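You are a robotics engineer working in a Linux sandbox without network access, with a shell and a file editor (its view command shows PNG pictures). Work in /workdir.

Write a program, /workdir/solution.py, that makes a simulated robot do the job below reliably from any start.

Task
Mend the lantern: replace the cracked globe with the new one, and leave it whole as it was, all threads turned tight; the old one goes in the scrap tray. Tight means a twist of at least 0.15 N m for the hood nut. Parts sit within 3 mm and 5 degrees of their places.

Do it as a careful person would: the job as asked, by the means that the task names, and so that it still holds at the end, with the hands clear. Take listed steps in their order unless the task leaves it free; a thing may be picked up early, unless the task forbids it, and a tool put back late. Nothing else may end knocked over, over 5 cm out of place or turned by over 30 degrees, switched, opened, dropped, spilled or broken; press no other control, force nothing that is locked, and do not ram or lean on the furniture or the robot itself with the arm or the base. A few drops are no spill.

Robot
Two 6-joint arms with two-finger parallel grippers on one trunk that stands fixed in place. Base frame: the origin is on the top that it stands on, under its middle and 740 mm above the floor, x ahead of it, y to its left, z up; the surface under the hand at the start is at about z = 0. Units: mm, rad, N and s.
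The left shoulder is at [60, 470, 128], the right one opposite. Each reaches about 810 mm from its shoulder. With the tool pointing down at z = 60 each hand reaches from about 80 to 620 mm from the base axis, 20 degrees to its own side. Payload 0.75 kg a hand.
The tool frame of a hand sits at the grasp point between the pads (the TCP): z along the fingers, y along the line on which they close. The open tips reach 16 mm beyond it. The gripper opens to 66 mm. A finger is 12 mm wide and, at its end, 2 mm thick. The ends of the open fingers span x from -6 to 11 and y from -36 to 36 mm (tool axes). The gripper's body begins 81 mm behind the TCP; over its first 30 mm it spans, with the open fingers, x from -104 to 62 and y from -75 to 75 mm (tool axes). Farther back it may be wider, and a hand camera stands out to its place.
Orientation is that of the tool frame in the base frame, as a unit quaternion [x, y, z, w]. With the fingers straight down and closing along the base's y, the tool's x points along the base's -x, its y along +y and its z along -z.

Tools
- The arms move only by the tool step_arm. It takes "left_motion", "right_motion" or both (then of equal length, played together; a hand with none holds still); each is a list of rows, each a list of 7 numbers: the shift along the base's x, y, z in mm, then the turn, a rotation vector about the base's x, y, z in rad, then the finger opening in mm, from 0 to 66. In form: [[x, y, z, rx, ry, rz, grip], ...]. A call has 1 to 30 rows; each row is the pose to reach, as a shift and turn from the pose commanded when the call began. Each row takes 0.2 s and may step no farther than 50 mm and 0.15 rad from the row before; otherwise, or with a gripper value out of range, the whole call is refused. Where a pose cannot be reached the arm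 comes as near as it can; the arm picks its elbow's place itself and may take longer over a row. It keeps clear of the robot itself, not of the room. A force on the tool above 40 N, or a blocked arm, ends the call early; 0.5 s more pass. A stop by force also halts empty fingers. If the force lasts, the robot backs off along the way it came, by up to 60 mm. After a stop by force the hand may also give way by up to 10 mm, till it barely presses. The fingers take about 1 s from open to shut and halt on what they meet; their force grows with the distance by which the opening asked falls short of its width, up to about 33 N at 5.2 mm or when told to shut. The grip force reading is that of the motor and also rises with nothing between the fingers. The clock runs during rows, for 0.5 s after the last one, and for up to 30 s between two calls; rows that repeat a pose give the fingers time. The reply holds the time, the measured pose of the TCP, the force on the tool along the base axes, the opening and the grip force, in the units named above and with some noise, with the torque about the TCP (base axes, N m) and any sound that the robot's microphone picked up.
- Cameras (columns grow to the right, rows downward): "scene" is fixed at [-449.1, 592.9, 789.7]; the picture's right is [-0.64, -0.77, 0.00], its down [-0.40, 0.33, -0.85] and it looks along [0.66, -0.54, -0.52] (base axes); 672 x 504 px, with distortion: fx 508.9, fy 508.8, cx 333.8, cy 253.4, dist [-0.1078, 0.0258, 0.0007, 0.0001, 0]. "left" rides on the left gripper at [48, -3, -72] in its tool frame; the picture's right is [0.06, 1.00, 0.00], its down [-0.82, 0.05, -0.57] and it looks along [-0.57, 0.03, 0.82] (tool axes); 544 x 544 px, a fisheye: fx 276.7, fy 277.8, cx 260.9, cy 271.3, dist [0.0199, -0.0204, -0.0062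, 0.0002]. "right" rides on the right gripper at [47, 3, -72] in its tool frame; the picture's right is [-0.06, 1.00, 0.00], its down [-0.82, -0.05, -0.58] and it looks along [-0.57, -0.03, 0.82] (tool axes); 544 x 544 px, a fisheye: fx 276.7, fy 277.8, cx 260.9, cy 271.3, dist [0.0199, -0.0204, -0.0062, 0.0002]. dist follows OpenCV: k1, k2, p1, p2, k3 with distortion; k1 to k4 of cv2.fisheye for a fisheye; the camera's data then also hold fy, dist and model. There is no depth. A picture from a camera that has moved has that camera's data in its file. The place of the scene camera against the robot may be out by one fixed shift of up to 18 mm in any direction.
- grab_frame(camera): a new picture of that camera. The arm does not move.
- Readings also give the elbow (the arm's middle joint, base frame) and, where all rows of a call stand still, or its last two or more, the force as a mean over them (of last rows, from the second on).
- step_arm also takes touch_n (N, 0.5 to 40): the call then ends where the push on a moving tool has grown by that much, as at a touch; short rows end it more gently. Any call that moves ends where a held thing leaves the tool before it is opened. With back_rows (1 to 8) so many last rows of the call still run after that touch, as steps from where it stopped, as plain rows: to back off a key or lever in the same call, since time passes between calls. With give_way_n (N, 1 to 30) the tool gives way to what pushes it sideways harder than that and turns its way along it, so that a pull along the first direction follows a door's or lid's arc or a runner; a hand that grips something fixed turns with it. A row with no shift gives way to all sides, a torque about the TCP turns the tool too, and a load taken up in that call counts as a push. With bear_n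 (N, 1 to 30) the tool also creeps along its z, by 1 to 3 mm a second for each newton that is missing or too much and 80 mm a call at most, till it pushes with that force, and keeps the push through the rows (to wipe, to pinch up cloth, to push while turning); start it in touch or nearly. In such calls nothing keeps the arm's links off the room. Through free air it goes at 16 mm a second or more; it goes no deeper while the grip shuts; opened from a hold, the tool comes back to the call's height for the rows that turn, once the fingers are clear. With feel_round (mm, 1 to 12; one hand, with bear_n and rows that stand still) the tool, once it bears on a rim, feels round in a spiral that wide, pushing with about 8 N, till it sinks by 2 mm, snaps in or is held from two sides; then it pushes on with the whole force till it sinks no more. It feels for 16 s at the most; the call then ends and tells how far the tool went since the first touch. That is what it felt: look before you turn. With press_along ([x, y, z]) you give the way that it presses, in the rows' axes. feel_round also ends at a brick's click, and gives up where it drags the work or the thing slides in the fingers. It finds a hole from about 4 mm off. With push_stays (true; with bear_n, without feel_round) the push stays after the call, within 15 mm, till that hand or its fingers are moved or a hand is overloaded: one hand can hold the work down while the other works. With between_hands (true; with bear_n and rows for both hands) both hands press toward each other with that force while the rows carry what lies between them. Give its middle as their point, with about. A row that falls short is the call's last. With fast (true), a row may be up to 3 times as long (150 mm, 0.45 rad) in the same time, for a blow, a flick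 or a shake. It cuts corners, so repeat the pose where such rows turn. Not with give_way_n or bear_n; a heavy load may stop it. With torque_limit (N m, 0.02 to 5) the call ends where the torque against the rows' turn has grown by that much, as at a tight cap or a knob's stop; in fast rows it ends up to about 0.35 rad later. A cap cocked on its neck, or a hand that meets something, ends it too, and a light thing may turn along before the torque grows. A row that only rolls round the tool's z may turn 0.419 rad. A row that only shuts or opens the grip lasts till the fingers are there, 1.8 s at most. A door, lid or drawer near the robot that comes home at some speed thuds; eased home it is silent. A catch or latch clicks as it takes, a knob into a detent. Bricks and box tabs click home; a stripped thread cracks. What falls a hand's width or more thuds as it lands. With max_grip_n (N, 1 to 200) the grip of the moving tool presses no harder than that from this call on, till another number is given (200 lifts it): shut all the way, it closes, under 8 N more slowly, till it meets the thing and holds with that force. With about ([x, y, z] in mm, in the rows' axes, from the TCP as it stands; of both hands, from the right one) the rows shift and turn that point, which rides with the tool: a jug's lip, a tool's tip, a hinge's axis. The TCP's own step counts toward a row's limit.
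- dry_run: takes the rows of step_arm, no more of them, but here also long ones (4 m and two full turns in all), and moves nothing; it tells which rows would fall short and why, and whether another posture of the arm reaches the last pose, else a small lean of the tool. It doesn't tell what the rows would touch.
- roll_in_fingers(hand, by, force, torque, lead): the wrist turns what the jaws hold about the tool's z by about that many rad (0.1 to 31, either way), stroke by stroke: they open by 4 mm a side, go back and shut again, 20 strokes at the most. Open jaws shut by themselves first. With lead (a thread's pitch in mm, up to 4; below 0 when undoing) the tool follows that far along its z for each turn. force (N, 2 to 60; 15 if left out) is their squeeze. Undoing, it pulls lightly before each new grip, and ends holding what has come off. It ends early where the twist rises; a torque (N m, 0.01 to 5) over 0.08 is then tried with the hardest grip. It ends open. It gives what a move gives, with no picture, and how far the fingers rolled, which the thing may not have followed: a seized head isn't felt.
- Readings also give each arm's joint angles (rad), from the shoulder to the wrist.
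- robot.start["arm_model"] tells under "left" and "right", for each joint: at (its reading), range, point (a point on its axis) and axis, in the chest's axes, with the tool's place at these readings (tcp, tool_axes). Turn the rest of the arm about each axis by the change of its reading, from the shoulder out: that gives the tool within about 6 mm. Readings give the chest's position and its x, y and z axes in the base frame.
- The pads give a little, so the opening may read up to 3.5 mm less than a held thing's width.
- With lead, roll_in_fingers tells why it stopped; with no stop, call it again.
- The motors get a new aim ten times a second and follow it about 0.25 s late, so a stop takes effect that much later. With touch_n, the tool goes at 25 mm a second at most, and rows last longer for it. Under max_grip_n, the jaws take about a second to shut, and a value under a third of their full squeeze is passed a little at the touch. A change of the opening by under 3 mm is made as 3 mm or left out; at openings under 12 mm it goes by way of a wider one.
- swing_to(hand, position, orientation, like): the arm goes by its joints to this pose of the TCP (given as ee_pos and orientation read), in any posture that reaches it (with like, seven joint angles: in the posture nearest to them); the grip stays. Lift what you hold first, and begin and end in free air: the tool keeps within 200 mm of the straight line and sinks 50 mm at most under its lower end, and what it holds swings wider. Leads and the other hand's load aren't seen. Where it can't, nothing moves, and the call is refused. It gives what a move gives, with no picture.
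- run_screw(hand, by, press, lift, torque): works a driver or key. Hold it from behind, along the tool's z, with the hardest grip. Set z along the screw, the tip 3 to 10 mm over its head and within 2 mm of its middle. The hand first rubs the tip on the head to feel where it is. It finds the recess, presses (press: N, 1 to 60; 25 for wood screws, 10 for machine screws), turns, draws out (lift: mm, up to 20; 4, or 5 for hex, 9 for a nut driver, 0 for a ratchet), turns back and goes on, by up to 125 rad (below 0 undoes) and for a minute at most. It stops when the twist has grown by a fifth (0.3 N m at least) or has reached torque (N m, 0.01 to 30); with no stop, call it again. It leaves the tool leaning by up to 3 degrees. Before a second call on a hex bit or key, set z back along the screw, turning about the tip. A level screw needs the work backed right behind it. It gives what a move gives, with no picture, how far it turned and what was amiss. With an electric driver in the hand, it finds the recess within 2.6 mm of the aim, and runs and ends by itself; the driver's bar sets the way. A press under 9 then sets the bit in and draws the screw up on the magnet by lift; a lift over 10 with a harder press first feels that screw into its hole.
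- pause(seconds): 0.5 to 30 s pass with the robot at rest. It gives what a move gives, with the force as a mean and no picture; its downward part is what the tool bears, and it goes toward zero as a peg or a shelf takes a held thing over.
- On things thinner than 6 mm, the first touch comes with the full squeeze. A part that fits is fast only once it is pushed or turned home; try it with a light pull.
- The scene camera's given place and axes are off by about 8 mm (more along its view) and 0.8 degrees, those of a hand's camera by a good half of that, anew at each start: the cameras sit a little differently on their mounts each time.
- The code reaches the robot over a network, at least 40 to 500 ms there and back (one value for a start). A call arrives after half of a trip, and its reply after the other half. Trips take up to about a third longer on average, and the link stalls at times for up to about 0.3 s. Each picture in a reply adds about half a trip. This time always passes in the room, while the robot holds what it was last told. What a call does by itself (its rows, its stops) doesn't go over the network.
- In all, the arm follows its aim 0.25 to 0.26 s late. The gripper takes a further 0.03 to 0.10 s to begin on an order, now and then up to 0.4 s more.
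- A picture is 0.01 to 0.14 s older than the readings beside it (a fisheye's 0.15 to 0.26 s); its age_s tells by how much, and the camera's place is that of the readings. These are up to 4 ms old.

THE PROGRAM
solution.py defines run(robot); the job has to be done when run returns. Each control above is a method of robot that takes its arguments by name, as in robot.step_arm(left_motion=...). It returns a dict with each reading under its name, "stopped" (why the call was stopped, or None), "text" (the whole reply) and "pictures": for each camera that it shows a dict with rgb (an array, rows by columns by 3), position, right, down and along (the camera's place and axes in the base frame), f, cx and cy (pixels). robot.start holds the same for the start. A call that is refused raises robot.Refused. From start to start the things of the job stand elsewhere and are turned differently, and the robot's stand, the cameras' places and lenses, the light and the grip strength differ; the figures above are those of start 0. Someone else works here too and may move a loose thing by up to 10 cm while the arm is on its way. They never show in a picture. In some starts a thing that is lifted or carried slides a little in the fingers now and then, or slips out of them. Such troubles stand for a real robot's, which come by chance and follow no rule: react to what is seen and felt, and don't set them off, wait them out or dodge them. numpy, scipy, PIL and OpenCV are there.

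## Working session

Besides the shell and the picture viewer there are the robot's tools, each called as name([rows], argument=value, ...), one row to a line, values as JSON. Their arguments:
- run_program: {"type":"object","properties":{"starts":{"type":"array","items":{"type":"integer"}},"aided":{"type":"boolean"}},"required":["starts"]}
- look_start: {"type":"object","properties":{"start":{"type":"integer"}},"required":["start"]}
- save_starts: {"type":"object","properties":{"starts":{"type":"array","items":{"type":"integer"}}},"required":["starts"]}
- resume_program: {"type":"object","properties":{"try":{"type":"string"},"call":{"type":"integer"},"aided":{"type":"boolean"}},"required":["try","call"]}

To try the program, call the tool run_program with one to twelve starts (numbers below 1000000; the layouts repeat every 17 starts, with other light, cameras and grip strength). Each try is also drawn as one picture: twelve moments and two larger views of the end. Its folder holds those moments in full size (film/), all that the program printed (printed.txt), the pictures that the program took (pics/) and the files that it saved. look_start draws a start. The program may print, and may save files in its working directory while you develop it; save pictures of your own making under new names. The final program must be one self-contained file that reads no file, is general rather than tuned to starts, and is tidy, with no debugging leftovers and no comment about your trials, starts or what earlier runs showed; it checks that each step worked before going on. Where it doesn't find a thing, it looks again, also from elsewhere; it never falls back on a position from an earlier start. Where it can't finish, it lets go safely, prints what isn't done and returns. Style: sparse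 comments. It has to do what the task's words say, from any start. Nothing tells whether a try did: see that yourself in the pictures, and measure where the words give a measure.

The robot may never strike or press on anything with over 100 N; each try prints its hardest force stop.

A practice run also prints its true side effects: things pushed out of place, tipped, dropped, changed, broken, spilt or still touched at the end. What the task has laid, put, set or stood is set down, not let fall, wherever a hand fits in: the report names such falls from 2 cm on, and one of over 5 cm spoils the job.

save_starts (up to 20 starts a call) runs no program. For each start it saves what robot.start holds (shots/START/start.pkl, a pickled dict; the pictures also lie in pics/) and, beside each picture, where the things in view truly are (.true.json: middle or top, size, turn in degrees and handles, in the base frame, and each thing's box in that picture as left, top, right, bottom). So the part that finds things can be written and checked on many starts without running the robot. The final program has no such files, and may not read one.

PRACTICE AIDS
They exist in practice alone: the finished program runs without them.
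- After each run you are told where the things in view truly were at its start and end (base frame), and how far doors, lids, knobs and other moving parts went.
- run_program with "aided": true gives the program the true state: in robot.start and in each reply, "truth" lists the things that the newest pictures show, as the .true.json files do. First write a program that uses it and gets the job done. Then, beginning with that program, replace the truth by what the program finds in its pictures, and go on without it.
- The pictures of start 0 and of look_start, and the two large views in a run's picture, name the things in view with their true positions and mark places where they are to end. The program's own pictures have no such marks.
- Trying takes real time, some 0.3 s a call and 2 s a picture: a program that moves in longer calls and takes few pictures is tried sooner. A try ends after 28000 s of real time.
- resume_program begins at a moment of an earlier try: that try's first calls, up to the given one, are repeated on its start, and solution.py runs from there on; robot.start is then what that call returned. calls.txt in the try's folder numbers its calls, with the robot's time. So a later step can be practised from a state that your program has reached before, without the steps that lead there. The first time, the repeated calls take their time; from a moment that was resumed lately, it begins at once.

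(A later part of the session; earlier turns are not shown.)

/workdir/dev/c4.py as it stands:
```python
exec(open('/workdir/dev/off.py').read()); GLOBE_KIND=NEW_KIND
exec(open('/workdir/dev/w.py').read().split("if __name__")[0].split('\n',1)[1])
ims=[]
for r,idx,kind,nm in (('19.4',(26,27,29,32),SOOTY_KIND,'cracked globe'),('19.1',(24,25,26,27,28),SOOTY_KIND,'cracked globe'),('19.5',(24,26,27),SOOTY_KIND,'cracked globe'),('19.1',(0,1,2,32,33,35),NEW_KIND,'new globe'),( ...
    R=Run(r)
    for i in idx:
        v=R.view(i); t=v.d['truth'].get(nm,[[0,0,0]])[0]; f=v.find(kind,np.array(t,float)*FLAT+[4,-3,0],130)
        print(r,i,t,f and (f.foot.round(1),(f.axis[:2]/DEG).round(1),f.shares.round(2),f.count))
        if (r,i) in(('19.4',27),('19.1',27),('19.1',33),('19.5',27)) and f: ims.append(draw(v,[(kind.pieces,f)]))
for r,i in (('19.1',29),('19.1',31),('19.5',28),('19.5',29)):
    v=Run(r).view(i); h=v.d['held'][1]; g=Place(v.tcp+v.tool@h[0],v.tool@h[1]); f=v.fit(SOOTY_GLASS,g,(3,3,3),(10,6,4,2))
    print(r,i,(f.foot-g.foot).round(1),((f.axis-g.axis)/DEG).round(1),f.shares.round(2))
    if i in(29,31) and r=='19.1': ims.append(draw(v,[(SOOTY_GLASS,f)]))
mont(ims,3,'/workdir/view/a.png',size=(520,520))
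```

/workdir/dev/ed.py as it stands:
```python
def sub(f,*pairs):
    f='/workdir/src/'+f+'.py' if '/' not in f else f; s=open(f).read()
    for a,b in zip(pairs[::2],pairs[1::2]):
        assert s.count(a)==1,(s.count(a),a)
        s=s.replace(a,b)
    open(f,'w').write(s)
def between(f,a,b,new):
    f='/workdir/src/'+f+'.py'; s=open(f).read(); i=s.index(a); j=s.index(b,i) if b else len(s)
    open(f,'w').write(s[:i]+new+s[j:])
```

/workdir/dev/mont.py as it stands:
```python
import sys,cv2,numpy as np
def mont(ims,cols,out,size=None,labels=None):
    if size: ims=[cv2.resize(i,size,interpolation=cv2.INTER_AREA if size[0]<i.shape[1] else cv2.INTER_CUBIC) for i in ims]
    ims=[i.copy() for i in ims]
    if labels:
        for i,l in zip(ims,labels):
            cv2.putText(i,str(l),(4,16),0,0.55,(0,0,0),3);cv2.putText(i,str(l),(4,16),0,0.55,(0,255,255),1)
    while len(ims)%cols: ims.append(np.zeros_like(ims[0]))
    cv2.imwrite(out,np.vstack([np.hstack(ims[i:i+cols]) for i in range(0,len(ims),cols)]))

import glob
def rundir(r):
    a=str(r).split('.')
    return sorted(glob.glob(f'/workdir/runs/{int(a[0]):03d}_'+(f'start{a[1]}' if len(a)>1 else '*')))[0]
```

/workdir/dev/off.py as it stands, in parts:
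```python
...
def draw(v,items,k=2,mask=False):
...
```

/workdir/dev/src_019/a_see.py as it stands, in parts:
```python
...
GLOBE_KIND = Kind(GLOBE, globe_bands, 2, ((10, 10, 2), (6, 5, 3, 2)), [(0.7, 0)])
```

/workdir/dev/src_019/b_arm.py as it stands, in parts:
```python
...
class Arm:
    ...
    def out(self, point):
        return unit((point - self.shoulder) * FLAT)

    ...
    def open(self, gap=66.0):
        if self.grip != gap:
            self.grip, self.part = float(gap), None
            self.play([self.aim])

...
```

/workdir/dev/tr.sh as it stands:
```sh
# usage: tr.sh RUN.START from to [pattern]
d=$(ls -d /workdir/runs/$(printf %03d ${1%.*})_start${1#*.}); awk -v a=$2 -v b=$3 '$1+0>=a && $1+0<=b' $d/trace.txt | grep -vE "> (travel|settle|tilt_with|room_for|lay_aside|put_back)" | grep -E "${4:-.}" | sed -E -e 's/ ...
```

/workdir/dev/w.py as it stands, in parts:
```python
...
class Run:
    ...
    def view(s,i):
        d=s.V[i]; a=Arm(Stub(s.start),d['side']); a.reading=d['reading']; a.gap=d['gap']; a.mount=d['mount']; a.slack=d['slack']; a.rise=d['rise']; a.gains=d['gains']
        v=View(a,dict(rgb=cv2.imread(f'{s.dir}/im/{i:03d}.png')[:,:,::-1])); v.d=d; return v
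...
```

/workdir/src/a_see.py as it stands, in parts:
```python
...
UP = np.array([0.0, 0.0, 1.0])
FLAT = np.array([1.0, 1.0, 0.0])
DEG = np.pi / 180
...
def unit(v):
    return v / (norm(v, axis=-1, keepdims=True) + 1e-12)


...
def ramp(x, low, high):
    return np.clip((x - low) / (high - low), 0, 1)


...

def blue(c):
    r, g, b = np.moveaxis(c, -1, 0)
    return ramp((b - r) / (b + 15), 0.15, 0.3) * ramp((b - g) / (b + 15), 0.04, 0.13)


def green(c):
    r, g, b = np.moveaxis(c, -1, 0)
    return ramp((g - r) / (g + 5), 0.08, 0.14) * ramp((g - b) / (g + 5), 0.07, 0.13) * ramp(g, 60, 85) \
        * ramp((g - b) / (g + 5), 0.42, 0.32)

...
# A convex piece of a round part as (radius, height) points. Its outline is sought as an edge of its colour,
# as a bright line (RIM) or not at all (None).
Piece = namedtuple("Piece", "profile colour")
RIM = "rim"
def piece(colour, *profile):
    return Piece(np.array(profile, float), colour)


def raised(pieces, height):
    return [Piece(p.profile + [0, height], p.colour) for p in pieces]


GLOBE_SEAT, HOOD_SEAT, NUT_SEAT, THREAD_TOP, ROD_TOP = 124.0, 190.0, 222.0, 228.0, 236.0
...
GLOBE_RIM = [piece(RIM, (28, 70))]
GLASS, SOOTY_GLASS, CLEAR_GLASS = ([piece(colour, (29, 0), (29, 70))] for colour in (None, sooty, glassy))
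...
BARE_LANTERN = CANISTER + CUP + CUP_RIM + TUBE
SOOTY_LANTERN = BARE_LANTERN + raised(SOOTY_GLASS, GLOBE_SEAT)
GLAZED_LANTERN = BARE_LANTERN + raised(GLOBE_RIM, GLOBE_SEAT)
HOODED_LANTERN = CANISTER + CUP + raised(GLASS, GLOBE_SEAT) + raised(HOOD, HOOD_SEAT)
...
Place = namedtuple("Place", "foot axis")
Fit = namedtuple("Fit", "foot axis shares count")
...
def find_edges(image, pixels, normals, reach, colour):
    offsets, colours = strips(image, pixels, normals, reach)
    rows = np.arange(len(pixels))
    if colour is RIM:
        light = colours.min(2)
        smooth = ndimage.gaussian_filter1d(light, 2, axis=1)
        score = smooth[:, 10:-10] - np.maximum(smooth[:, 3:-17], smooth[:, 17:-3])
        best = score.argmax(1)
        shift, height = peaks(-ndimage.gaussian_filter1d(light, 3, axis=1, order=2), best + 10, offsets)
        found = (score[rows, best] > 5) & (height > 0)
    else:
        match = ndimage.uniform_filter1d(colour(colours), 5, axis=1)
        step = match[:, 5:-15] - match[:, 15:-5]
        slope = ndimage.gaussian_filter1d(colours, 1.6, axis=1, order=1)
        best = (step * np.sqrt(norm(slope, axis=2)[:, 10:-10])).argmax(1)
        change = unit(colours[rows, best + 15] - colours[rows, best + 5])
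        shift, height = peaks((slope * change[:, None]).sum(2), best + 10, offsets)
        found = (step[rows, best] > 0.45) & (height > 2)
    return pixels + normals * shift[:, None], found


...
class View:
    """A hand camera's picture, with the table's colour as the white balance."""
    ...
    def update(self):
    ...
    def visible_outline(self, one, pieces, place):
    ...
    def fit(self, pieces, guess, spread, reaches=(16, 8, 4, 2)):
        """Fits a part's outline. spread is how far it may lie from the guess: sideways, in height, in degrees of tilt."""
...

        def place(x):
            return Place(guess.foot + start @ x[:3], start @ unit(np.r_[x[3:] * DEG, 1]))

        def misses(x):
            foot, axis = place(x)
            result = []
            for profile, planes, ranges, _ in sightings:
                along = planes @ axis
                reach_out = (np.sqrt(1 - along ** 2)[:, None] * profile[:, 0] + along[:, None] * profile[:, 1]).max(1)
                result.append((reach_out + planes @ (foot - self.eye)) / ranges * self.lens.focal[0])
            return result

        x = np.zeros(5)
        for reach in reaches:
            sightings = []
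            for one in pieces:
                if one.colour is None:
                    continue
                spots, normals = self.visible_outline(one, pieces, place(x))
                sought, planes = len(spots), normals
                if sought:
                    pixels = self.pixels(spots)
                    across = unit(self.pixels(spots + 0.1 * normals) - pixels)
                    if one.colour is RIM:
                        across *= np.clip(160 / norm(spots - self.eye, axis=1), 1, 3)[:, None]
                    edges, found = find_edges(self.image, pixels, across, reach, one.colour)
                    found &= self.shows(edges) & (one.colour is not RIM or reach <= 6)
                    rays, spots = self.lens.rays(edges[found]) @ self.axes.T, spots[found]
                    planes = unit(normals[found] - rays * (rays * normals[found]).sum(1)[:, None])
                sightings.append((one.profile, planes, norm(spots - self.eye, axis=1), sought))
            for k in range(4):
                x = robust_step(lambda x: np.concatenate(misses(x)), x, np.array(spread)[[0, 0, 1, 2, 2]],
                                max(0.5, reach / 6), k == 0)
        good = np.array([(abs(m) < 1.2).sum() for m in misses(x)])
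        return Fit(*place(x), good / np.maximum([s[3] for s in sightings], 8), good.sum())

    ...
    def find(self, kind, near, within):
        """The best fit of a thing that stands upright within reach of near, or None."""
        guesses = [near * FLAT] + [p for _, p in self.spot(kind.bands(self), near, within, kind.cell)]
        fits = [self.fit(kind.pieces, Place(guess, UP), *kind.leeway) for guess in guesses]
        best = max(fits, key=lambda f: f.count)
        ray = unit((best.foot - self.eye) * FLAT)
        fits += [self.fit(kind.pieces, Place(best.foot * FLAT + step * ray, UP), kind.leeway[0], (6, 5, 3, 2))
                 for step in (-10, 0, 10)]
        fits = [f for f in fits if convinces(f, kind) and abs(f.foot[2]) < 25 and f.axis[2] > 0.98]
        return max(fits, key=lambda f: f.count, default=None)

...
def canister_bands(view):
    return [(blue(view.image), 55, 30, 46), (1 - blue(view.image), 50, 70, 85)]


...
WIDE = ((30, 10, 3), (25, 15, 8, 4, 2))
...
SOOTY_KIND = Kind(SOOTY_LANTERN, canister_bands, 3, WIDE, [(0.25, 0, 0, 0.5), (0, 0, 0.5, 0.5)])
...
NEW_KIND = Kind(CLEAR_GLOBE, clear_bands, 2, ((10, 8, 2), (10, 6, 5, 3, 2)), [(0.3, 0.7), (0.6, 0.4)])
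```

View /workdir/view/a.png

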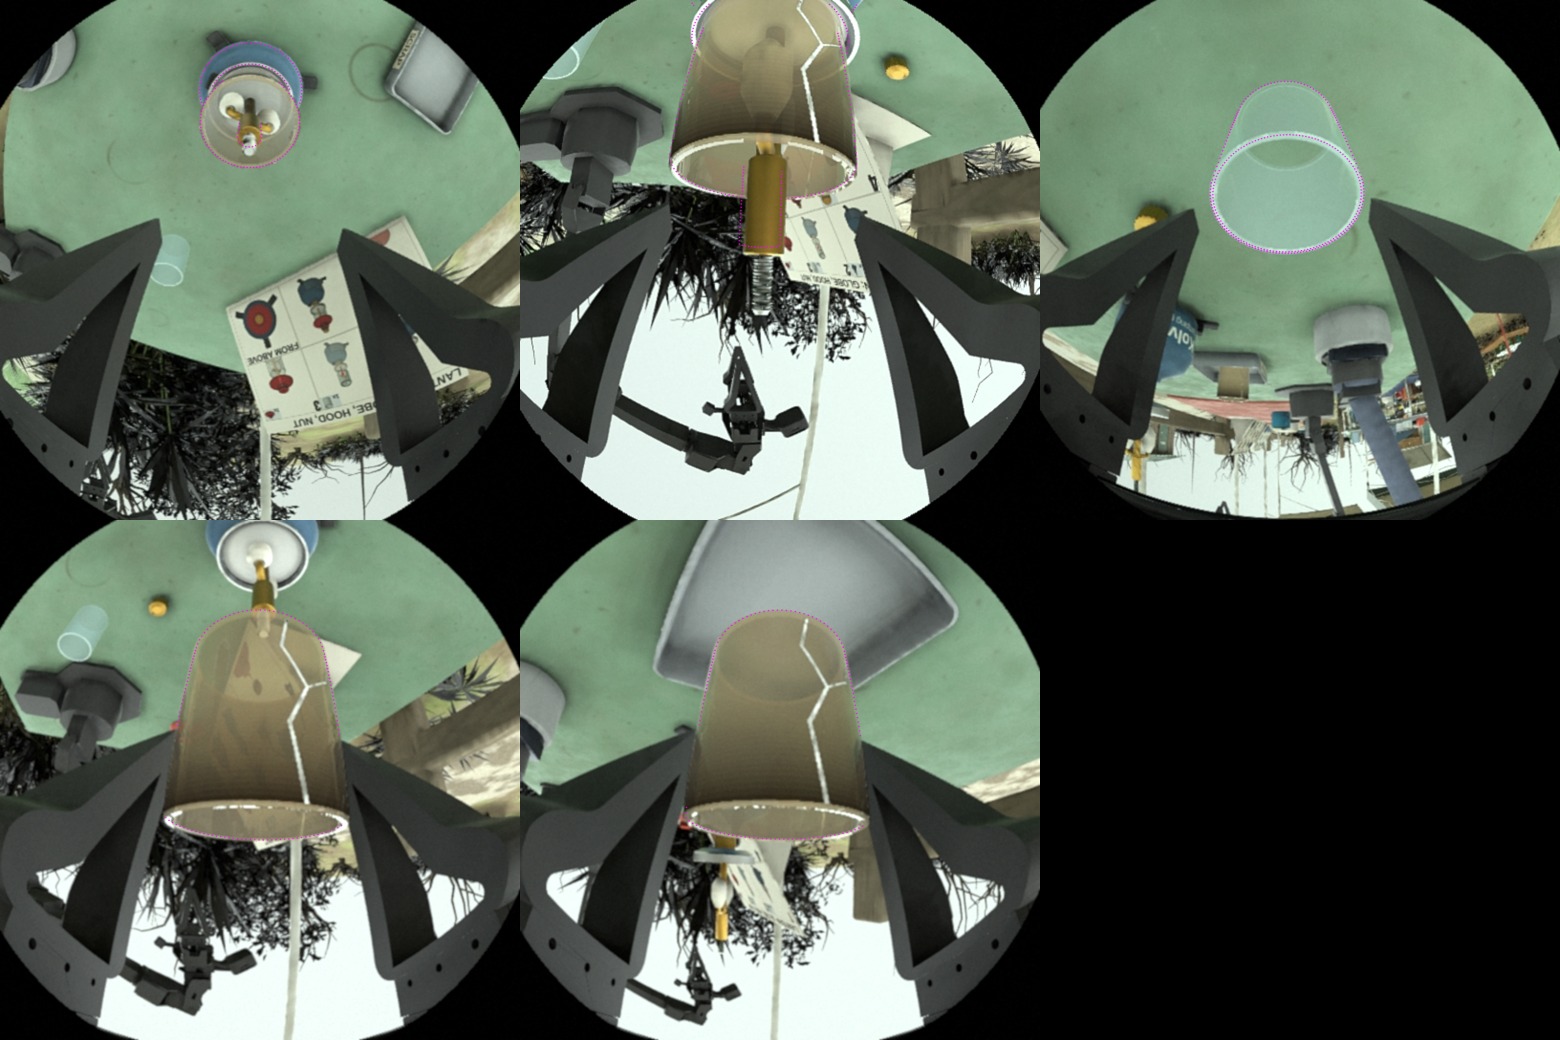

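```bash
cd /workdir; python3 - <<'E'
exec(open('dev/ed.py').read())
sub('a_see',
'''# as a bright line (RIM) or not at all (None).
Piece = namedtuple("Piece", "profile colour")''','''# as a bright line (RIM) or not at all (None). A loose piece may sit a little off the part's axis.
Piece = namedtuple("Piece", "profile colour loose")''',
'''    return Piece(np.array(profile, float), colour)''','''    return Piece(np.array(profile, float), colour, False)''',
'''def raised(pieces, height):
    return [Piece(p.profile + [0, height], p.colour) for p in pieces]''','''def raised(pieces, height, loose=False):
    return [Piece(p.profile + [0, height], p.colour, loose) for p in pieces]''',
'raised(SOOTY_GLASS, GLOBE_SEAT)','raised(SOOTY_GLASS, GLOBE_SEAT, True)',
'raised(GLOBE_RIM, GLOBE_SEAT)','raised(GLOBE_RIM, GLOBE_SEAT, True)',
'''        def place(x):
            return Place(guess.foot + start @ x[:3], start @ unit(np.r_[x[3:] * DEG, 1]))
''','''        def place(x, loose=False):
            return Place(guess.foot + start @ (x[:3] + loose * np.r_[x[5:], 0]), start @ unit(np.r_[x[3:5] * DEG, 1]))
''',
'''            foot, axis = place(x)
            result = []
            for profile, planes, ranges, _ in sightings:
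''','''            result = []
            for (profile, _, loose), planes, ranges, _ in sightings:
                foot, axis = place(x, loose)
''',
'x = np.zeros(5)','x = np.zeros(7)',
'self.visible_outline(one, pieces, place(x))','self.visible_outline(one, pieces, place(x, one.loose))',
'sightings.append((one.profile, planes','sightings.append((one, planes',
'np.array(spread)[[0, 0, 1, 2, 2]],','np.array([*spread, 1])[[0, 0, 1, 2, 2, 3, 3]],',
)
E
python3 dev/c4.py | head -12
```

```text
19.4 26 [292.0, 71.0, 159.0] (array([293.3,  70.7,  -5.3]), array([-1.7,  2.1]), array([0.31, 1.  , 0.29, 0.8 ]), np.int64(105))
19.4 27 [292.0, 71.0, 159.0] (array([296.8,  64.1,   3.6]), array([-1.7,  2.6]), array([0.53, 1.  , 0.22, 0.88]), np.int64(125))
19.4 29 [292.0, 71.0, 159.0] (array([296.2,  63.6,   4.6]), array([-1.8,  2.9]), array([0.56, 1.  , 0.21, 0.9 ]), np.int64(127))
19.4 32 [292.0, 71.0, 159.0] (array([295.8,  63.1,   0.6]), array([-2. ,  3.2]), array([0.5 , 1.  , 0.21, 0.87]), np.int64(122))
19.1 24 [250.0, -51.0, 159.0] (array([257.9, -52.5,  -4.7]), array([0.7, 1.6]), array([0.61, 1.  , 0.9 , 0.78]), np.int64(114))
19.1 25 [250.0, -51.0, 159.0] (array([255.4, -46.7,   0. ]), array([0.1, 0.4]), array([0.64, 1.  , 0.8 , 0.75]), np.int64(114))
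19.1 26 [250.0, -51.0, 159.0] (array([261.4, -58.4,   1.9]), array([-2.3,  4.3]), array([0.09, 0.54, 0.81, 0.55]), np.int64(139))
19.1 27 [250.0, -51.0, 159.0] (array([252.6, -40.8,  -0.6]), array([ 0.2, -0.5]), array([0.43, 0.88, 0.9 , 0.52]), np.int64(175))
19.1 28 [250.0, -51.0, 159.0] None
19.5 24 [242.0, -139.0, 159.0] (array([ 244.8, -152.6,   -0.6]), array([2.2, 2.4]), array([0.73, 0.9 , 0.9 , 0.73]), np.int64(120))
19.5 26 [242.0, -139.0, 159.0] (array([ 238.8, -151. ,    2. ]), array([0.3, 4.4]), array([0.  , 0.44, 0.74, 0.57]), np.int64(121))
19.5 27 [242.0, -139.0, 159.0] (array([ 241.5, -146.8,   -1. ]), array([-0.4,  3.4]), array([0.  , 0.7 , 0.71, 0.62]), np.int64(130))
```

```bash
cd /workdir; cat > dev/c5.py <<'E'
exec(open('/workdir/dev/off.py').read()); GLOBE_KIND=NEW_KIND
exec(open('/workdir/dev/w.py').read().split("if __name__")[0].split('\n',1)[1])
ims=[]
for r,i,crop in (('19.4',26,(190,40,170)),('19.1',26,(130,0,300)),('19.1',28,(130,0,300))):
    v=Run(r).view(i); t=np.array(v.d['truth']['cracked globe'][0],float)*FLAT+(r=='19.1')*np.array([2.6,8.5,0])
    f=v.fit(SOOTY_LANTERN,Place(t,UP),*WIDE); print(f)
    f2=v.fit(SOOTY_LANTERN,Place(t,UP),(10,5,2),(12,6,4,2)); print(f2)
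    x,y,w=[c*4 for c in crop]; ims.append(draw(v,[(SOOTY_LANTERN,f)],4)[y:y+w,x:x+w])
mont(ims,3,'/workdir/view/a.png',size=(600,600))
E
python3 dev/c5.py
```

```text
Fit(foot=array([293.55,  70.6 ,  -5.44]), axis=array([-0.03,  0.04,  1.  ]), shares=array([0.3 , 1.  , 0.24, 0.73]), count=np.int64(98))
Fit(foot=array([290.87,  77.28,  -5.07]), axis=array([-0.01, -0.01,  1.  ]), shares=array([0.25, 1.  , 0.53, 0.76]), count=np.int64(108))
Fit(foot=array([254.9 , -46.34,   2.46]), axis=array([-0.01,  0.03,  1.  ]), shares=array([0.42, 0.92, 0.88, 0.44]), count=np.int64(172))
Fit(foot=array([254.89, -46.36,   2.49]), axis=array([-0.01,  0.03,  1.  ]), shares=array([0.42, 0.92, 0.88, 0.44]), count=np.int64(172))
Fit(foot=array([252.97, -43.44,  -0.29]), axis=array([-0.  ,  0.01,  1.  ]), shares=array([0.34, 0.88, 0.87, 0.47]), count=np.int64(162))
Fit(foot=array([253.02, -43.4 ,  -0.35]), axis=array([-0.  ,  0.01,  1.  ]), shares=array([0.35, 0.86, 0.87, 0.5 ]), count=np.int64(164))
```

View /workdir/view/a.png

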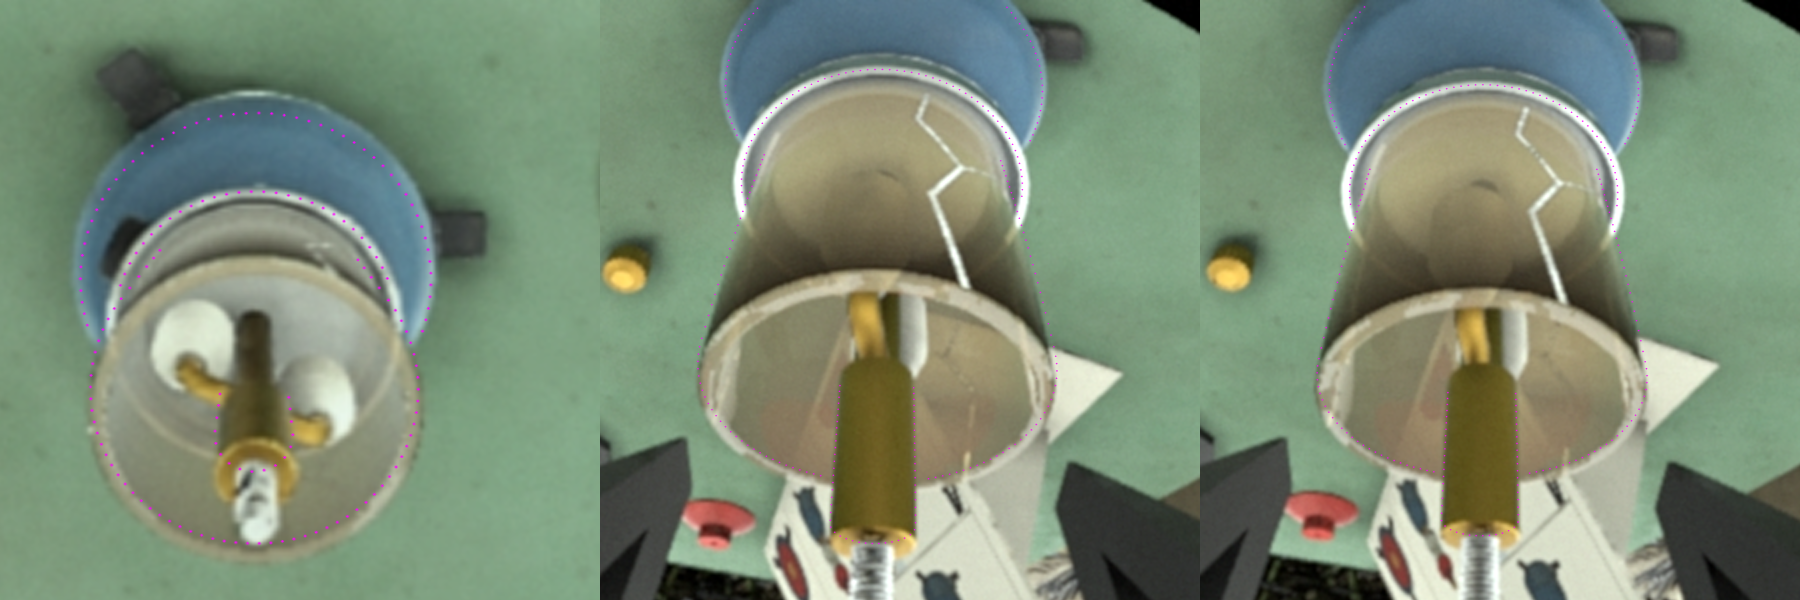

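```bash
cd /workdir; cat > dev/c5.py <<'E'
exec(open('/workdir/dev/off.py').read()); GLOBE_KIND=NEW_KIND
exec(open('/workdir/dev/w.py').read().split("if __name__")[0].split('\n',1)[1])
ims=[]; R=Run('19.4'); print([(i,(R.V[i]['slack']/DEG).round(1),round(R.V[i]['rise'],1)) for i in (21,22,23,26)])
for r,i,crop in (('19.4',26,(190,40,170)),('19.4',27,(190,20,170))):
    v=R.view(i); v.arm.slack=R.V[26]['slack']; v.arm.rise=R.V[26]['rise']; v.update(); t=np.array([290,74.5,0]); o=v.arm.out(t); F=[]
    for a in range(-6,7,2):
      for z in(-5,0,5):
        ax=unit(UP+o*a*DEG); F.append(v.fit(SOOTY_LANTERN,Place(t+(150+z)*UP-150*ax,ax),(10,5,2),(6,4,2)))
    F.sort(key=lambda f:-f.count)
    for f in F[:3]: print((f.foot+200*f.axis).round(1),(f.axis[:2]/DEG).round(1),f.shares,f.count)
    x,y,w=[c*4 for c in crop]; ims.append(draw(v,[(SOOTY_LANTERN,F[0])],4)[y:y+w,x:x+w])
mont(ims,3,'/workdir/view/a.png',size=(600,600))
E
python3 dev/c5.py; bash dev/tr.sh 19.4 200 300 "bearing|HOODED" | tail -6
```

```text
[(21, array([0.3, 1.6, 0.5]), np.float64(-4.4)), (22, array([0.3, 1.6, 0.5]), np.float64(-4.4)), (23, array([0.3, 1.6, 0.5]), np.float64(-4.1)), (26, array([0.5, 1.7, 0.5]), np.float64(-4.3))]
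[289.   74.8 194.8] [-0.4 -0.8] [0.32 1.   0.47 0.76] 110
[288.9  75.  194.6] [-0.5 -0.6] [0.33 1.   0.42 0.73] 108
[288.7  75.4 194.7] [-0.7 -0.2] [0.26 1.   0.53 0.76] 108
[288.5  76.8 195.7] [-0.5  1. ] [0.57 1.   0.28 0.9 ] 130
[288.5  76.8 195.6] [-0.6  1.1] [0.58 1.   0.28 0.89] 128
[288.8  76.3 195.9] [-0.3  0.6] [0.43 1.   0.32 0.91] 126
 222.4 find v19 HOODED_KIND Fit([288.6 77.2 0.2] tilt[0.3 -0.6] [0.42 0.85 0.] n132)
 222.4 take_bearing l slack [0.3 1.6 0.5] rise -4.4 lantern [289.9 74.7] true [292.0, 71.0, 159.0] tilt 0
 265.9 find v22 HOODED_KIND Fit([291.7 76.2 -0.7] tilt[-0.5 -0.3] [0.25 1. 0.] n132)
 265.9 take_bearing l slack [0.3 1.6 0.5] rise -4.1 lantern [290. 75.2] true [292.0, 71.0, 159.0] tilt 0
 272.6 find v23 HOODED_KIND Fit([290.3 72.8 0.2] tilt[-0.1 0.4] [0.36 0.96 0.] n158)
 272.6 take_bearing l slack [0.5 1.7 0.5] rise -4.3 lantern [289.8 74.5] true [292.0, 71.0, 159.0] tilt 0
```

View /workdir/view/a.png

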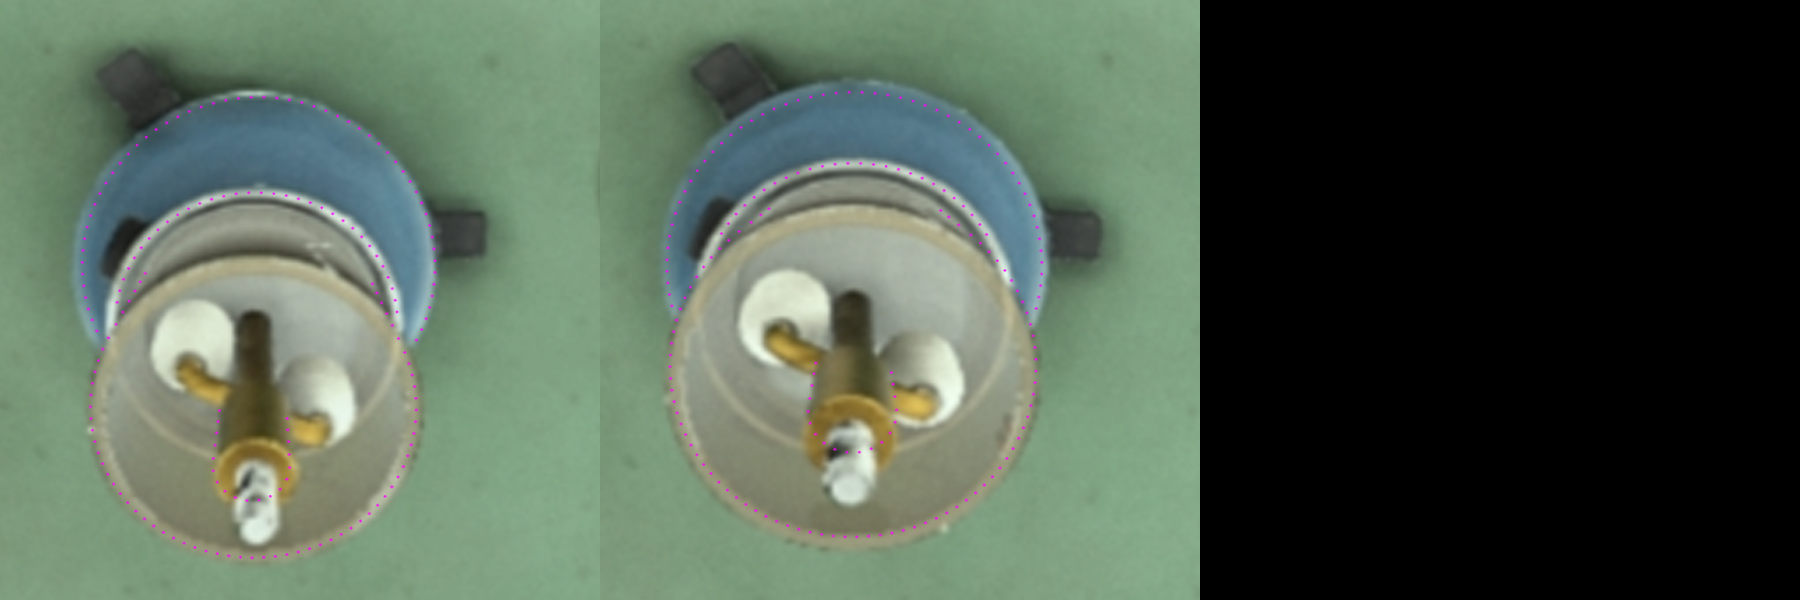

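```bash
cd /workdir; cat > dev/c5.py <<'E'
exec(open('/workdir/dev/off.py').read()); GLOBE_KIND=NEW_KIND
exec(open('/workdir/dev/w.py').read().split("if __name__")[0].split('\n',1)[1])
ims=[]; R=Run('19.4'); fe=find_edges; log=[]
def find_edges(*a):
    r=fe(*a); log.append((a[4],*r)); return r
for i,crop,z in ((26,(200,55,130),0),(27,(200,35,130),0)):
    v=R.view(i); v.arm.slack=R.V[26]['slack']; v.arm.rise=R.V[26]['rise']; v.update(); t=np.array([288.7,75.5,z])
    for sp,re in (((2,.1,.1),(4,)),((10,5,2),(4,2))):
        f=v.fit(SOOTY_LANTERN,Place(t,UP),sp,re); print(f)
        im=draw(v,[(SOOTY_LANTERN,f)],6)
        for c,e,ok in log[-4:]:
            for p in e[ok]: cv2.circle(im,tuple(((p+.5)*6-.5).astype(int).tolist()),2,(0,0,0),-1)
        x,y,w=[c*6 for c in crop]
        if sp[0]==2: ims.append(im[y:y+w,x:x+w])
mont(ims,2,'/workdir/view/a.png',size=(780,780))
E
python3 dev/c5.py
```

```text
Fit(foot=array([289.51,  75.98,  -0.16]), axis=array([-0., -0.,  1.]), shares=array([0.09, 1.  , 0.35, 0.44]), count=np.int64(75))
Fit(foot=array([290.81,  77.38,  -5.22]), axis=array([-0.01, -0.01,  1.  ]), shares=array([0.25, 1.  , 0.37, 0.74]), count=np.int64(102))
Fit(foot=array([289.47,  75.06,  -0.27]), axis=array([-0.,  0.,  1.]), shares=array([0.24, 1.  , 0.35, 0.63]), count=np.int64(98))
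Fit(foot=array([290.14,  73.77,  -4.01]), axis=array([-0.01,  0.01,  1.  ]), shares=array([0.42, 1.  , 0.21, 0.91]), count=np.int64(124))
```

View /workdir/view/a.png

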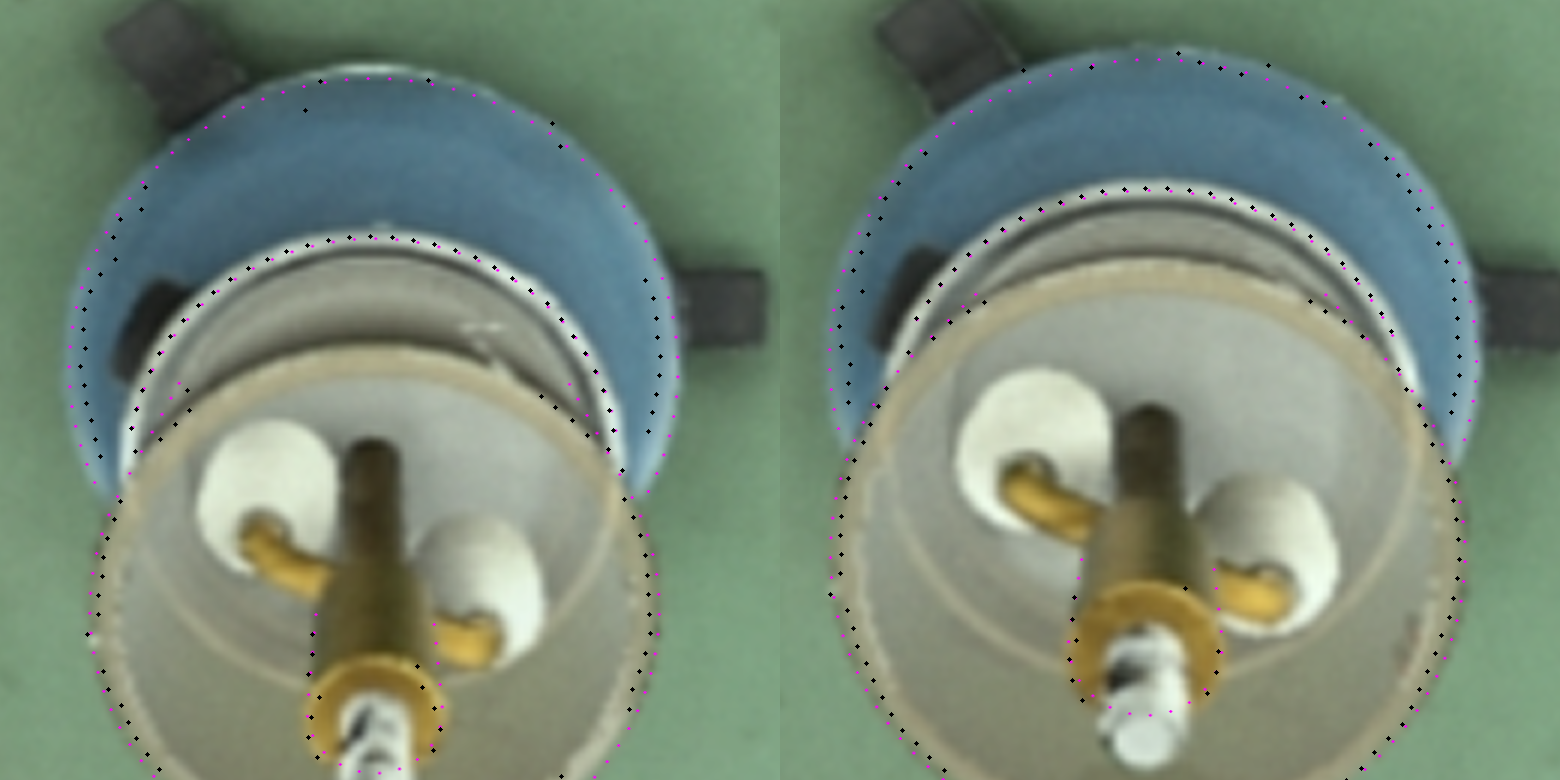

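```bash
cd /workdir; python3 - <<'E'
exec(open('dev/ed.py').read())
sub('a_see',
'''def blue(c):
    r, g, b = np.moveaxis(c, -1, 0)
    return ramp((b - r) / (b + 15), 0.15, 0.3) * ramp((b - g) / (b + 15), 0.04, 0.13)
''','''def blue(c):
    r, g, b = np.moveaxis(c, -1, 0)
    return ramp((b - r) / (b + 15), 0.07, 0.2)


def deep_blue(c):
    r, g, b = np.moveaxis(c, -1, 0)
    return ramp((b - r) / (b + 15), 0.15, 0.3) * ramp((b - g) / (b + 15), 0.04, 0.13)
''',
'[(blue(view.image), 55, 30, 46), (1 - blue(view.image), 50, 70, 85)]','[(deep_blue(view.image), 55, 30, 46), (1 - deep_blue(view.image), 50, 70, 85)]',
'''        slope = ndimage''','''        if colour in (sooty, glassy):
            colours = 480 * colours / (colours.sum(2, keepdims=True) + 30)
        slope = ndimage''')
E
cat > dev/c6.py <<'E'
exec(open('/workdir/dev/off.py').read()); GLOBE_KIND=NEW_KIND
exec(open('/workdir/dev/w.py').read().split("if __name__")[0].split('\n',1)[1])
for r in('19.4','19.1','19.5','19.6'):
    R=Run(r); D=[]
    for i,d in enumerate(R.V):
        F=[f for n,g,a,f in d['fits'] if n=='HOODED_LANTERN']
        if not F or i<6: continue
        o=Fit(*max(F,key=lambda f:f[3])); v=R.view(i); f=v.fit(HOODED_LANTERN,Place(o.foot,o.axis),(10,5,2),(8,4,2))
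        D.append([o.shares[0],f.shares[0],o.foot[2],f.foot[2],*(o.axis[:2]/DEG),*(f.axis[:2]/DEG)])
    print(r,np.mean(D,0),np.std(D,0))
E
python3 dev/c6.py; python3 dev/c5.py; python3 dev/c4.py | sed 's/array//g; s/np.int64//; s/  */ /g'
```

```text
19.4 [ 0.28  0.99  0.4   0.62  0.18  0.02  0.46 -0.35] [0.1  0.02 1.63 1.68 0.38 0.43 0.23 0.56]
19.1 [ 0.56  1.    0.72  0.77 -0.02 -0.19  0.09 -0.21] [0.13 0.01 2.36 2.36 0.39 0.35 0.3  0.36]
19.5 [ 0.62  0.99  0.47  0.55  0.03  0.05  0.45 -0.17] [0.16 0.01 1.43 1.45 0.42 0.42 0.4  0.47]
19.6 [ 0.33  0.97  0.26  0.34  0.18 -0.21 -0.11 -0.18] [0.11 0.03 0.61 0.6  0.6  0.59 0.43 0.65]
Fit(foot=array([288.25,  77.08,  -0.  ]), axis=array([ 0.  , -0.01,  1.  ]), shares=array([0.93, 1.  , 0.4 , 0.81]), count=np.int64(150))
Fit(foot=array([287.51,  78.51,  -0.57]), axis=array([ 0.01, -0.02,  1.  ]), shares=array([0.98, 1.  , 0.5 , 0.79]), count=np.int64(156))
Fit(foot=array([288.36,  76.93,  -0.04]), axis=array([ 0.  , -0.01,  1.  ]), shares=array([1.  , 1.  , 0.35, 0.91]), count=np.int64(162))
Fit(foot=array([287.65,  78.27,  -0.63]), axis=array([ 0.01, -0.02,  1.  ]), shares=array([0.98, 1.  , 0.55, 0.95]), count=np.int64(170))
19.4 26 [292.0, 71.0, 159.0] (([287.6, 78.5, -0.5]), ([ 0.6, -1.1]), ([0.98, 1. , 0.55, 0.81]), (160))
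19.4 27 [292.0, 71.0, 159.0] (([294.4, 68.6, 6.8]), ([-0.7, 0.8]), ([0.98, 1. , 0.52, 0.96]), (173))
19.4 29 [292.0, 71.0, 159.0] (([293. , 68.9, 7.6]), ([-0.5, 0.7]), ([1. , 1. , 0.52, 0.94]), (172))
19.4 32 [292.0, 71.0, 159.0] (([291.3, 69.5, 5. ]), ([-0.1, 0.7]), ([1. , 1. , 0.5 , 0.83]), (164))
19.1 24 [250.0, -51.0, 159.0] (([258. , -49.5, -4.5]), ([0.7, 0.7]), ([0.82, 0.9 , 0.85, 0.8 ]), (120))
19.1 25 [250.0, -51.0, 159.0] (([255.7, -43.4, 0.3]), ([ 0.1, -0.7]), ([0.87, 0.9 , 0.8 , 0.83]), (127))
19.1 26 [250.0, -51.0, 159.0] (([260.7, -58.7, 2. ]), ([-2.1, 4.4]), ([0.13, 0.56, 0.83, 0.59]), (148))
19.1 27 [250.0, -51.0, 159.0] None
19.1 28 [250.0, -51.0, 159.0] None
19.5 24 [242.0, -139.0, 159.0] (([ 244.4, -147.5, 0.4]), ([2.3, 1. ]), ([0.85, 0.87, 0.81, 0.78]), (125))
19.5 26 [242.0, -139.0, 159.0] (([ 239.9, -144. , 1.8]), ([0. , 2.3]), ([0. , 0.77, 0.75, 0.58]), (130))
19.5 27 [242.0, -139.0, 159.0] None
19.1 0 [60.0, -262.0, 35.0] None
19.1 1 [60.0, -262.0, 35.0] (([ 56.1, -255.9, 3.2]), ([ 1.5, -0.3]), ([0.3, 1. ]), (47))
19.1 2 [60.0, -262.0, 35.0] None
19.1 32 [60.0, -262.0, 35.0] (([ 64.5, -262.6, -3.6]), ([-0.5, 0.3]), ([0.44, 1. ]), (127))
19.1 33 [60.0, -262.0, 35.0] (([ 63.4, -263.6, -2.8]), ([-0.6, -0.1]), ([0.46, 0.92]), (196))
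19.1 35 [60.0, -262.0, 35.0] (([ 63.8, -263.6, -2.9]), ([-0.8, 0. ]), ([0.48, 0.92]), (198))
19.5 1 [82.0, -221.0, 35.0] (([ 70.4, -217.2, 7. ]), ([ 0.4, -0.1]), ([0.52, 1. ]), (57))
19.5 2 [82.0, -221.0, 35.0] (([ 69.7, -220. , 4.1]), ([0.2, 1. ]), ([0.76, 1. ]), (71))
19.5 5 [82.0, -221.0, 35.0] (([ 127.8, -232.1, 6.8]), ([-0.4, 1. ]), ([0.66, 0.88]), (44))
19.4 0 [328.0, -231.0, 35.0] None
19.4 1 [328.0, -231.0, 35.0] None
19.4 2 [328.0, -231.0, 35.0] (([ 330. , -232.5, 1.2]), ([-0.9, -1.2]), ([0.41, 1. ]), (51))
19.1 29 [ 1.3 -3.4 0.7] [-1.1 2.5 -0. ] [0.69]
19.1 31 [ 1.6 -3.2 1. ] [-0.5 1.8 -0.1] [0.56]
19.5 28 [-0.3 -1. 0.5] [ 1.7 -1.4 -0.1] [0.57]
19.5 29 [ 1.4 -2.3 -1.1] [-1. 1.9 1.4] [0.75]
```

```bash
cd /workdir; python3 - <<'E'
exec(open('dev/ed.py').read())
sub('a_see','if colour in (sooty, glassy):','if colour is sooty:',
'''        fits = [self.fit(kind.pieces, Place(guess, UP), *kind.leeway) for guess in guesses]
        best = max(fits, key=lambda f: f.count)
        ray = unit((best.foot - self.eye) * FLAT)
        fits += [self.fit(kind.pieces, Place(best.foot * FLAT + step * ray, UP), kind.leeway[0], (6, 5, 3, 2))
                 for step in (-10, 0, 10)]
''','''        spread, reaches = kind.leeway
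        fits = [self.fit(kind.pieces, Place(guess, UP), leeway, reaches)
                for guess in guesses for leeway in (spread, (spread[0], 2, 0.05))]
        best = max(fits, key=lambda f: f.count)
        middle = (best.foot + best.axis * kind.pieces[-1].profile[0, 1]) * FLAT
        ray = unit((middle - self.eye) * FLAT)
        fits += [self.fit(kind.pieces, Place(middle + step * ray, UP), spread, (6, 5, 3, 2)) for step in (-10, 0, 10)]
''')
E
time python3 dev/c4.py | sed 's/array//g; s/np.int64//; s/  */ /g' | head -24
```

```text
19.4 26 [292.0, 71.0, 159.0] (([287.5, 78.5, -0.5]), ([ 0.6, -1.1]), ([0.98, 1. , 0.55, 0.81]), (160))
19.4 27 [292.0, 71.0, 159.0] (([294.4, 68.6, 6.8]), ([-0.7, 0.8]), ([0.98, 1. , 0.52, 0.96]), (173))
19.4 29 [292.0, 71.0, 159.0] (([293. , 68.9, 7.6]), ([-0.5, 0.7]), ([1. , 1. , 0.52, 0.94]), (172))
19.4 32 [292.0, 71.0, 159.0] (([291.3, 69.5, 5. ]), ([-0.1, 0.7]), ([1. , 1. , 0.5 , 0.83]), (164))
19.1 24 [250.0, -51.0, 159.0] (([258. , -49.5, -4.5]), ([0.7, 0.7]), ([0.82, 0.9 , 0.85, 0.8 ]), (120))
19.1 25 [250.0, -51.0, 159.0] (([255.7, -43.4, 0.3]), ([ 0.1, -0.7]), ([0.87, 0.9 , 0.8 , 0.83]), (127))
19.1 26 [250.0, -51.0, 159.0] None
19.1 27 [250.0, -51.0, 159.0] None
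19.1 28 [250.0, -51.0, 159.0] None
19.5 24 [242.0, -139.0, 159.0] (([ 244.4, -147.4, 0.6]), ([2.3, 1. ]), ([0.87, 0.87, 0.81, 0.8 ]), (127))
19.5 26 [242.0, -139.0, 159.0] (([ 239.8, -143.7, 1.8]), ([0.1, 2.2]), ([0. , 0.77, 0.76, 0.64]), (137))
19.5 27 [242.0, -139.0, 159.0] None
19.1 0 [60.0, -262.0, 35.0] None
19.1 1 [60.0, -262.0, 35.0] (([ 58.4, -256.1, 4.1]), ([-0., -0.]), ([0.95, 1. ]), (76))
19.1 2 [60.0, -262.0, 35.0] (([ 57.9, -258.1, 3.7]), ([ 0., -0.]), ([0.95, 1. ]), (78))
19.1 32 [60.0, -262.0, 35.0] (([ 63.8, -262.6, -3.8]), ([0.2, 0.3]), ([0.91, 1. ]), (172))
19.1 33 [60.0, -262.0, 35.0] (([ 63.3, -263.7, -2.9]), ([-0.5, 0. ]), ([0.77, 0.94]), (248))
19.1 35 [60.0, -262.0, 35.0] (([ 63.4, -263.8, -3. ]), ([-0.5, 0.1]), ([0.91, 0.93]), (269))
19.5 1 [82.0, -221.0, 35.0] (([ 68.5, -217.3, 5.2]), ([1.4, 0.3]), ([1., 1.]), (78))
19.5 2 [82.0, -221.0, 35.0] (([ 69.3, -218.7, 1.1]), ([0., 0.]), ([1., 1.]), (81))
19.5 5 [82.0, -221.0, 35.0] (([ 127.3, -234.9, 4.9]), ([0.1, 1.2]), ([1. , 0.88]), (56))
19.4 0 [328.0, -231.0, 35.0] (([ 335.4, -229.5, -2.3]), ([-1.1, 0.2]), ([1., 1.]), (79))
19.4 1 [328.0, -231.0, 35.0] (([ 332. , -231.7, 0.5]), ([-1. , -0.1]), ([0.89, 1. ]), (77))
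19.4 2 [328.0, -231.0, 35.0] (([ 330.1, -232.8, 0.9]), ([-0.9, -1.1]), ([0.95, 1. ]), (75))
real	0m8.215s
user	0m8.387s
sys	0m0.048s
```

```bash
cd /workdir; cat > dev/c7.py <<'E'
exec(open('/workdir/dev/off.py').read()); GLOBE_KIND=NEW_KIND
exec(open('/workdir/dev/w.py').read().split("if __name__")[0].split('\n',1)[1])
f0=View.fit
def fit(s,p,g,*a):
    f=f0(s,p,g,*a); print(g.foot[:2].round(),a[0],'->',f.foot.round(1),(f.axis[:2]/DEG).round(1),f.shares.round(2),f.count); return f
View.fit=fit
v=Run('19.1').view(28); v.find(SOOTY_KIND,np.array([254,-54,0.]),130); print();v.find(SOOTY_KIND,np.array([252,-44,0.]),130)
E
python3 dev/c7.py
```

```text
[254. -54.] (30, 10, 3) -> [251.1 -40.6   1.1] [ 0.5 -0.5] [0.53 1.   0.79 0.44] 171
[254. -54.] (30, 2, 0.05) -> [252.4 -42.2   0.3] [0.1 0. ] [0.26 0.92 0.81 0.43] 153
[256. -40.] (30, 10, 3) -> [251.2 -40.8   1.1] [ 0.5 -0.5] [0.49 1.   0.79 0.43] 168
[256. -40.] (30, 2, 0.05) -> [252.4 -42.2   0.3] [0.1 0. ] [0.26 0.92 0.81 0.43] 153
[241. -19.] (30, 10, 3) -> [251.1 -40.6   0.5] [ 0.6 -0.6] [0.23 1.   0.79 0.45] 158
[241. -19.] (30, 2, 0.05) -> [252.5 -42.3   0.1] [0.1 0. ] [0.24 0.92 0.85 0.49] 160
[235.  -1.] (30, 10, 3) -> [228.6  20.9  27.2] [-0.3  1.1] [0.   0.   0.05 0.  ] 7
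[235.  -1.] (30, 2, 0.05) -> [237.   -0.    2.3] [-0.  0.] [0.   0.   0.08 0.  ] 6
[248. -33.] (30, 10, 3) -> [250.8 -40.    0.6] [ 0.7 -0.9] [0.57 1.   0.79 0.44] 173
[252. -42.] (30, 10, 3) -> [250.7 -40.1   2. ] [ 0.6 -0.7] [0.98 1.   0.83 0.44] 195
[256. -51.] (30, 10, 3) -> [250.8 -40.1   2.2] [ 0.6 -0.7] [0.98 1.   0.85 0.43] 195

[252. -44.] (30, 10, 3) -> [251.6 -41.7   0.7] [ 0.3 -0.2] [0.25 1.   0.79 0.45] 159
[252. -44.] (30, 2, 0.05) -> [252.4 -42.2   0.3] [0.1 0. ] [0.26 0.92 0.81 0.43] 153
[257. -39.] (30, 10, 3) -> [251.2 -40.7   1.1] [ 0.5 -0.5] [0.53 1.   0.79 0.43] 170
[257. -39.] (30, 2, 0.05) -> [252.4 -42.2   0.4] [0.1 0. ] [0.26 0.93 0.81 0.41] 152
[242. -18.] (30, 10, 3) -> [250.9 -40.4   0.8] [ 0.6 -0.7] [0.47 1.   0.79 0.38] 162
[242. -18.] (30, 2, 0.05) -> [252.5 -42.3   0. ] [0.1 0. ] [0.26 0.92 0.85 0.48] 160
[248. -51.] (30, 10, 3) -> [251.1 -40.6   1.2] [ 0.5 -0.5] [0.57 1.   0.79 0.41] 170
[248. -51.] (30, 2, 0.05) -> [252.4 -42.2   0.4] [0.1 0. ] [0.26 0.93 0.81 0.41] 152
[248. -33.] (30, 10, 3) -> [250.9 -40.1   0.7] [ 0.6 -0.8] [0.57 1.   0.79 0.44] 173
[252. -42.] (30, 10, 3) -> [250.8 -40.2   2.2] [ 0.6 -0.6] [1.   1.   0.83 0.44] 195
[256. -51.] (30, 10, 3) -> [250.8 -40.    2.2] [ 0.6 -0.7] [0.98 1.   0.85 0.43] 195
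```

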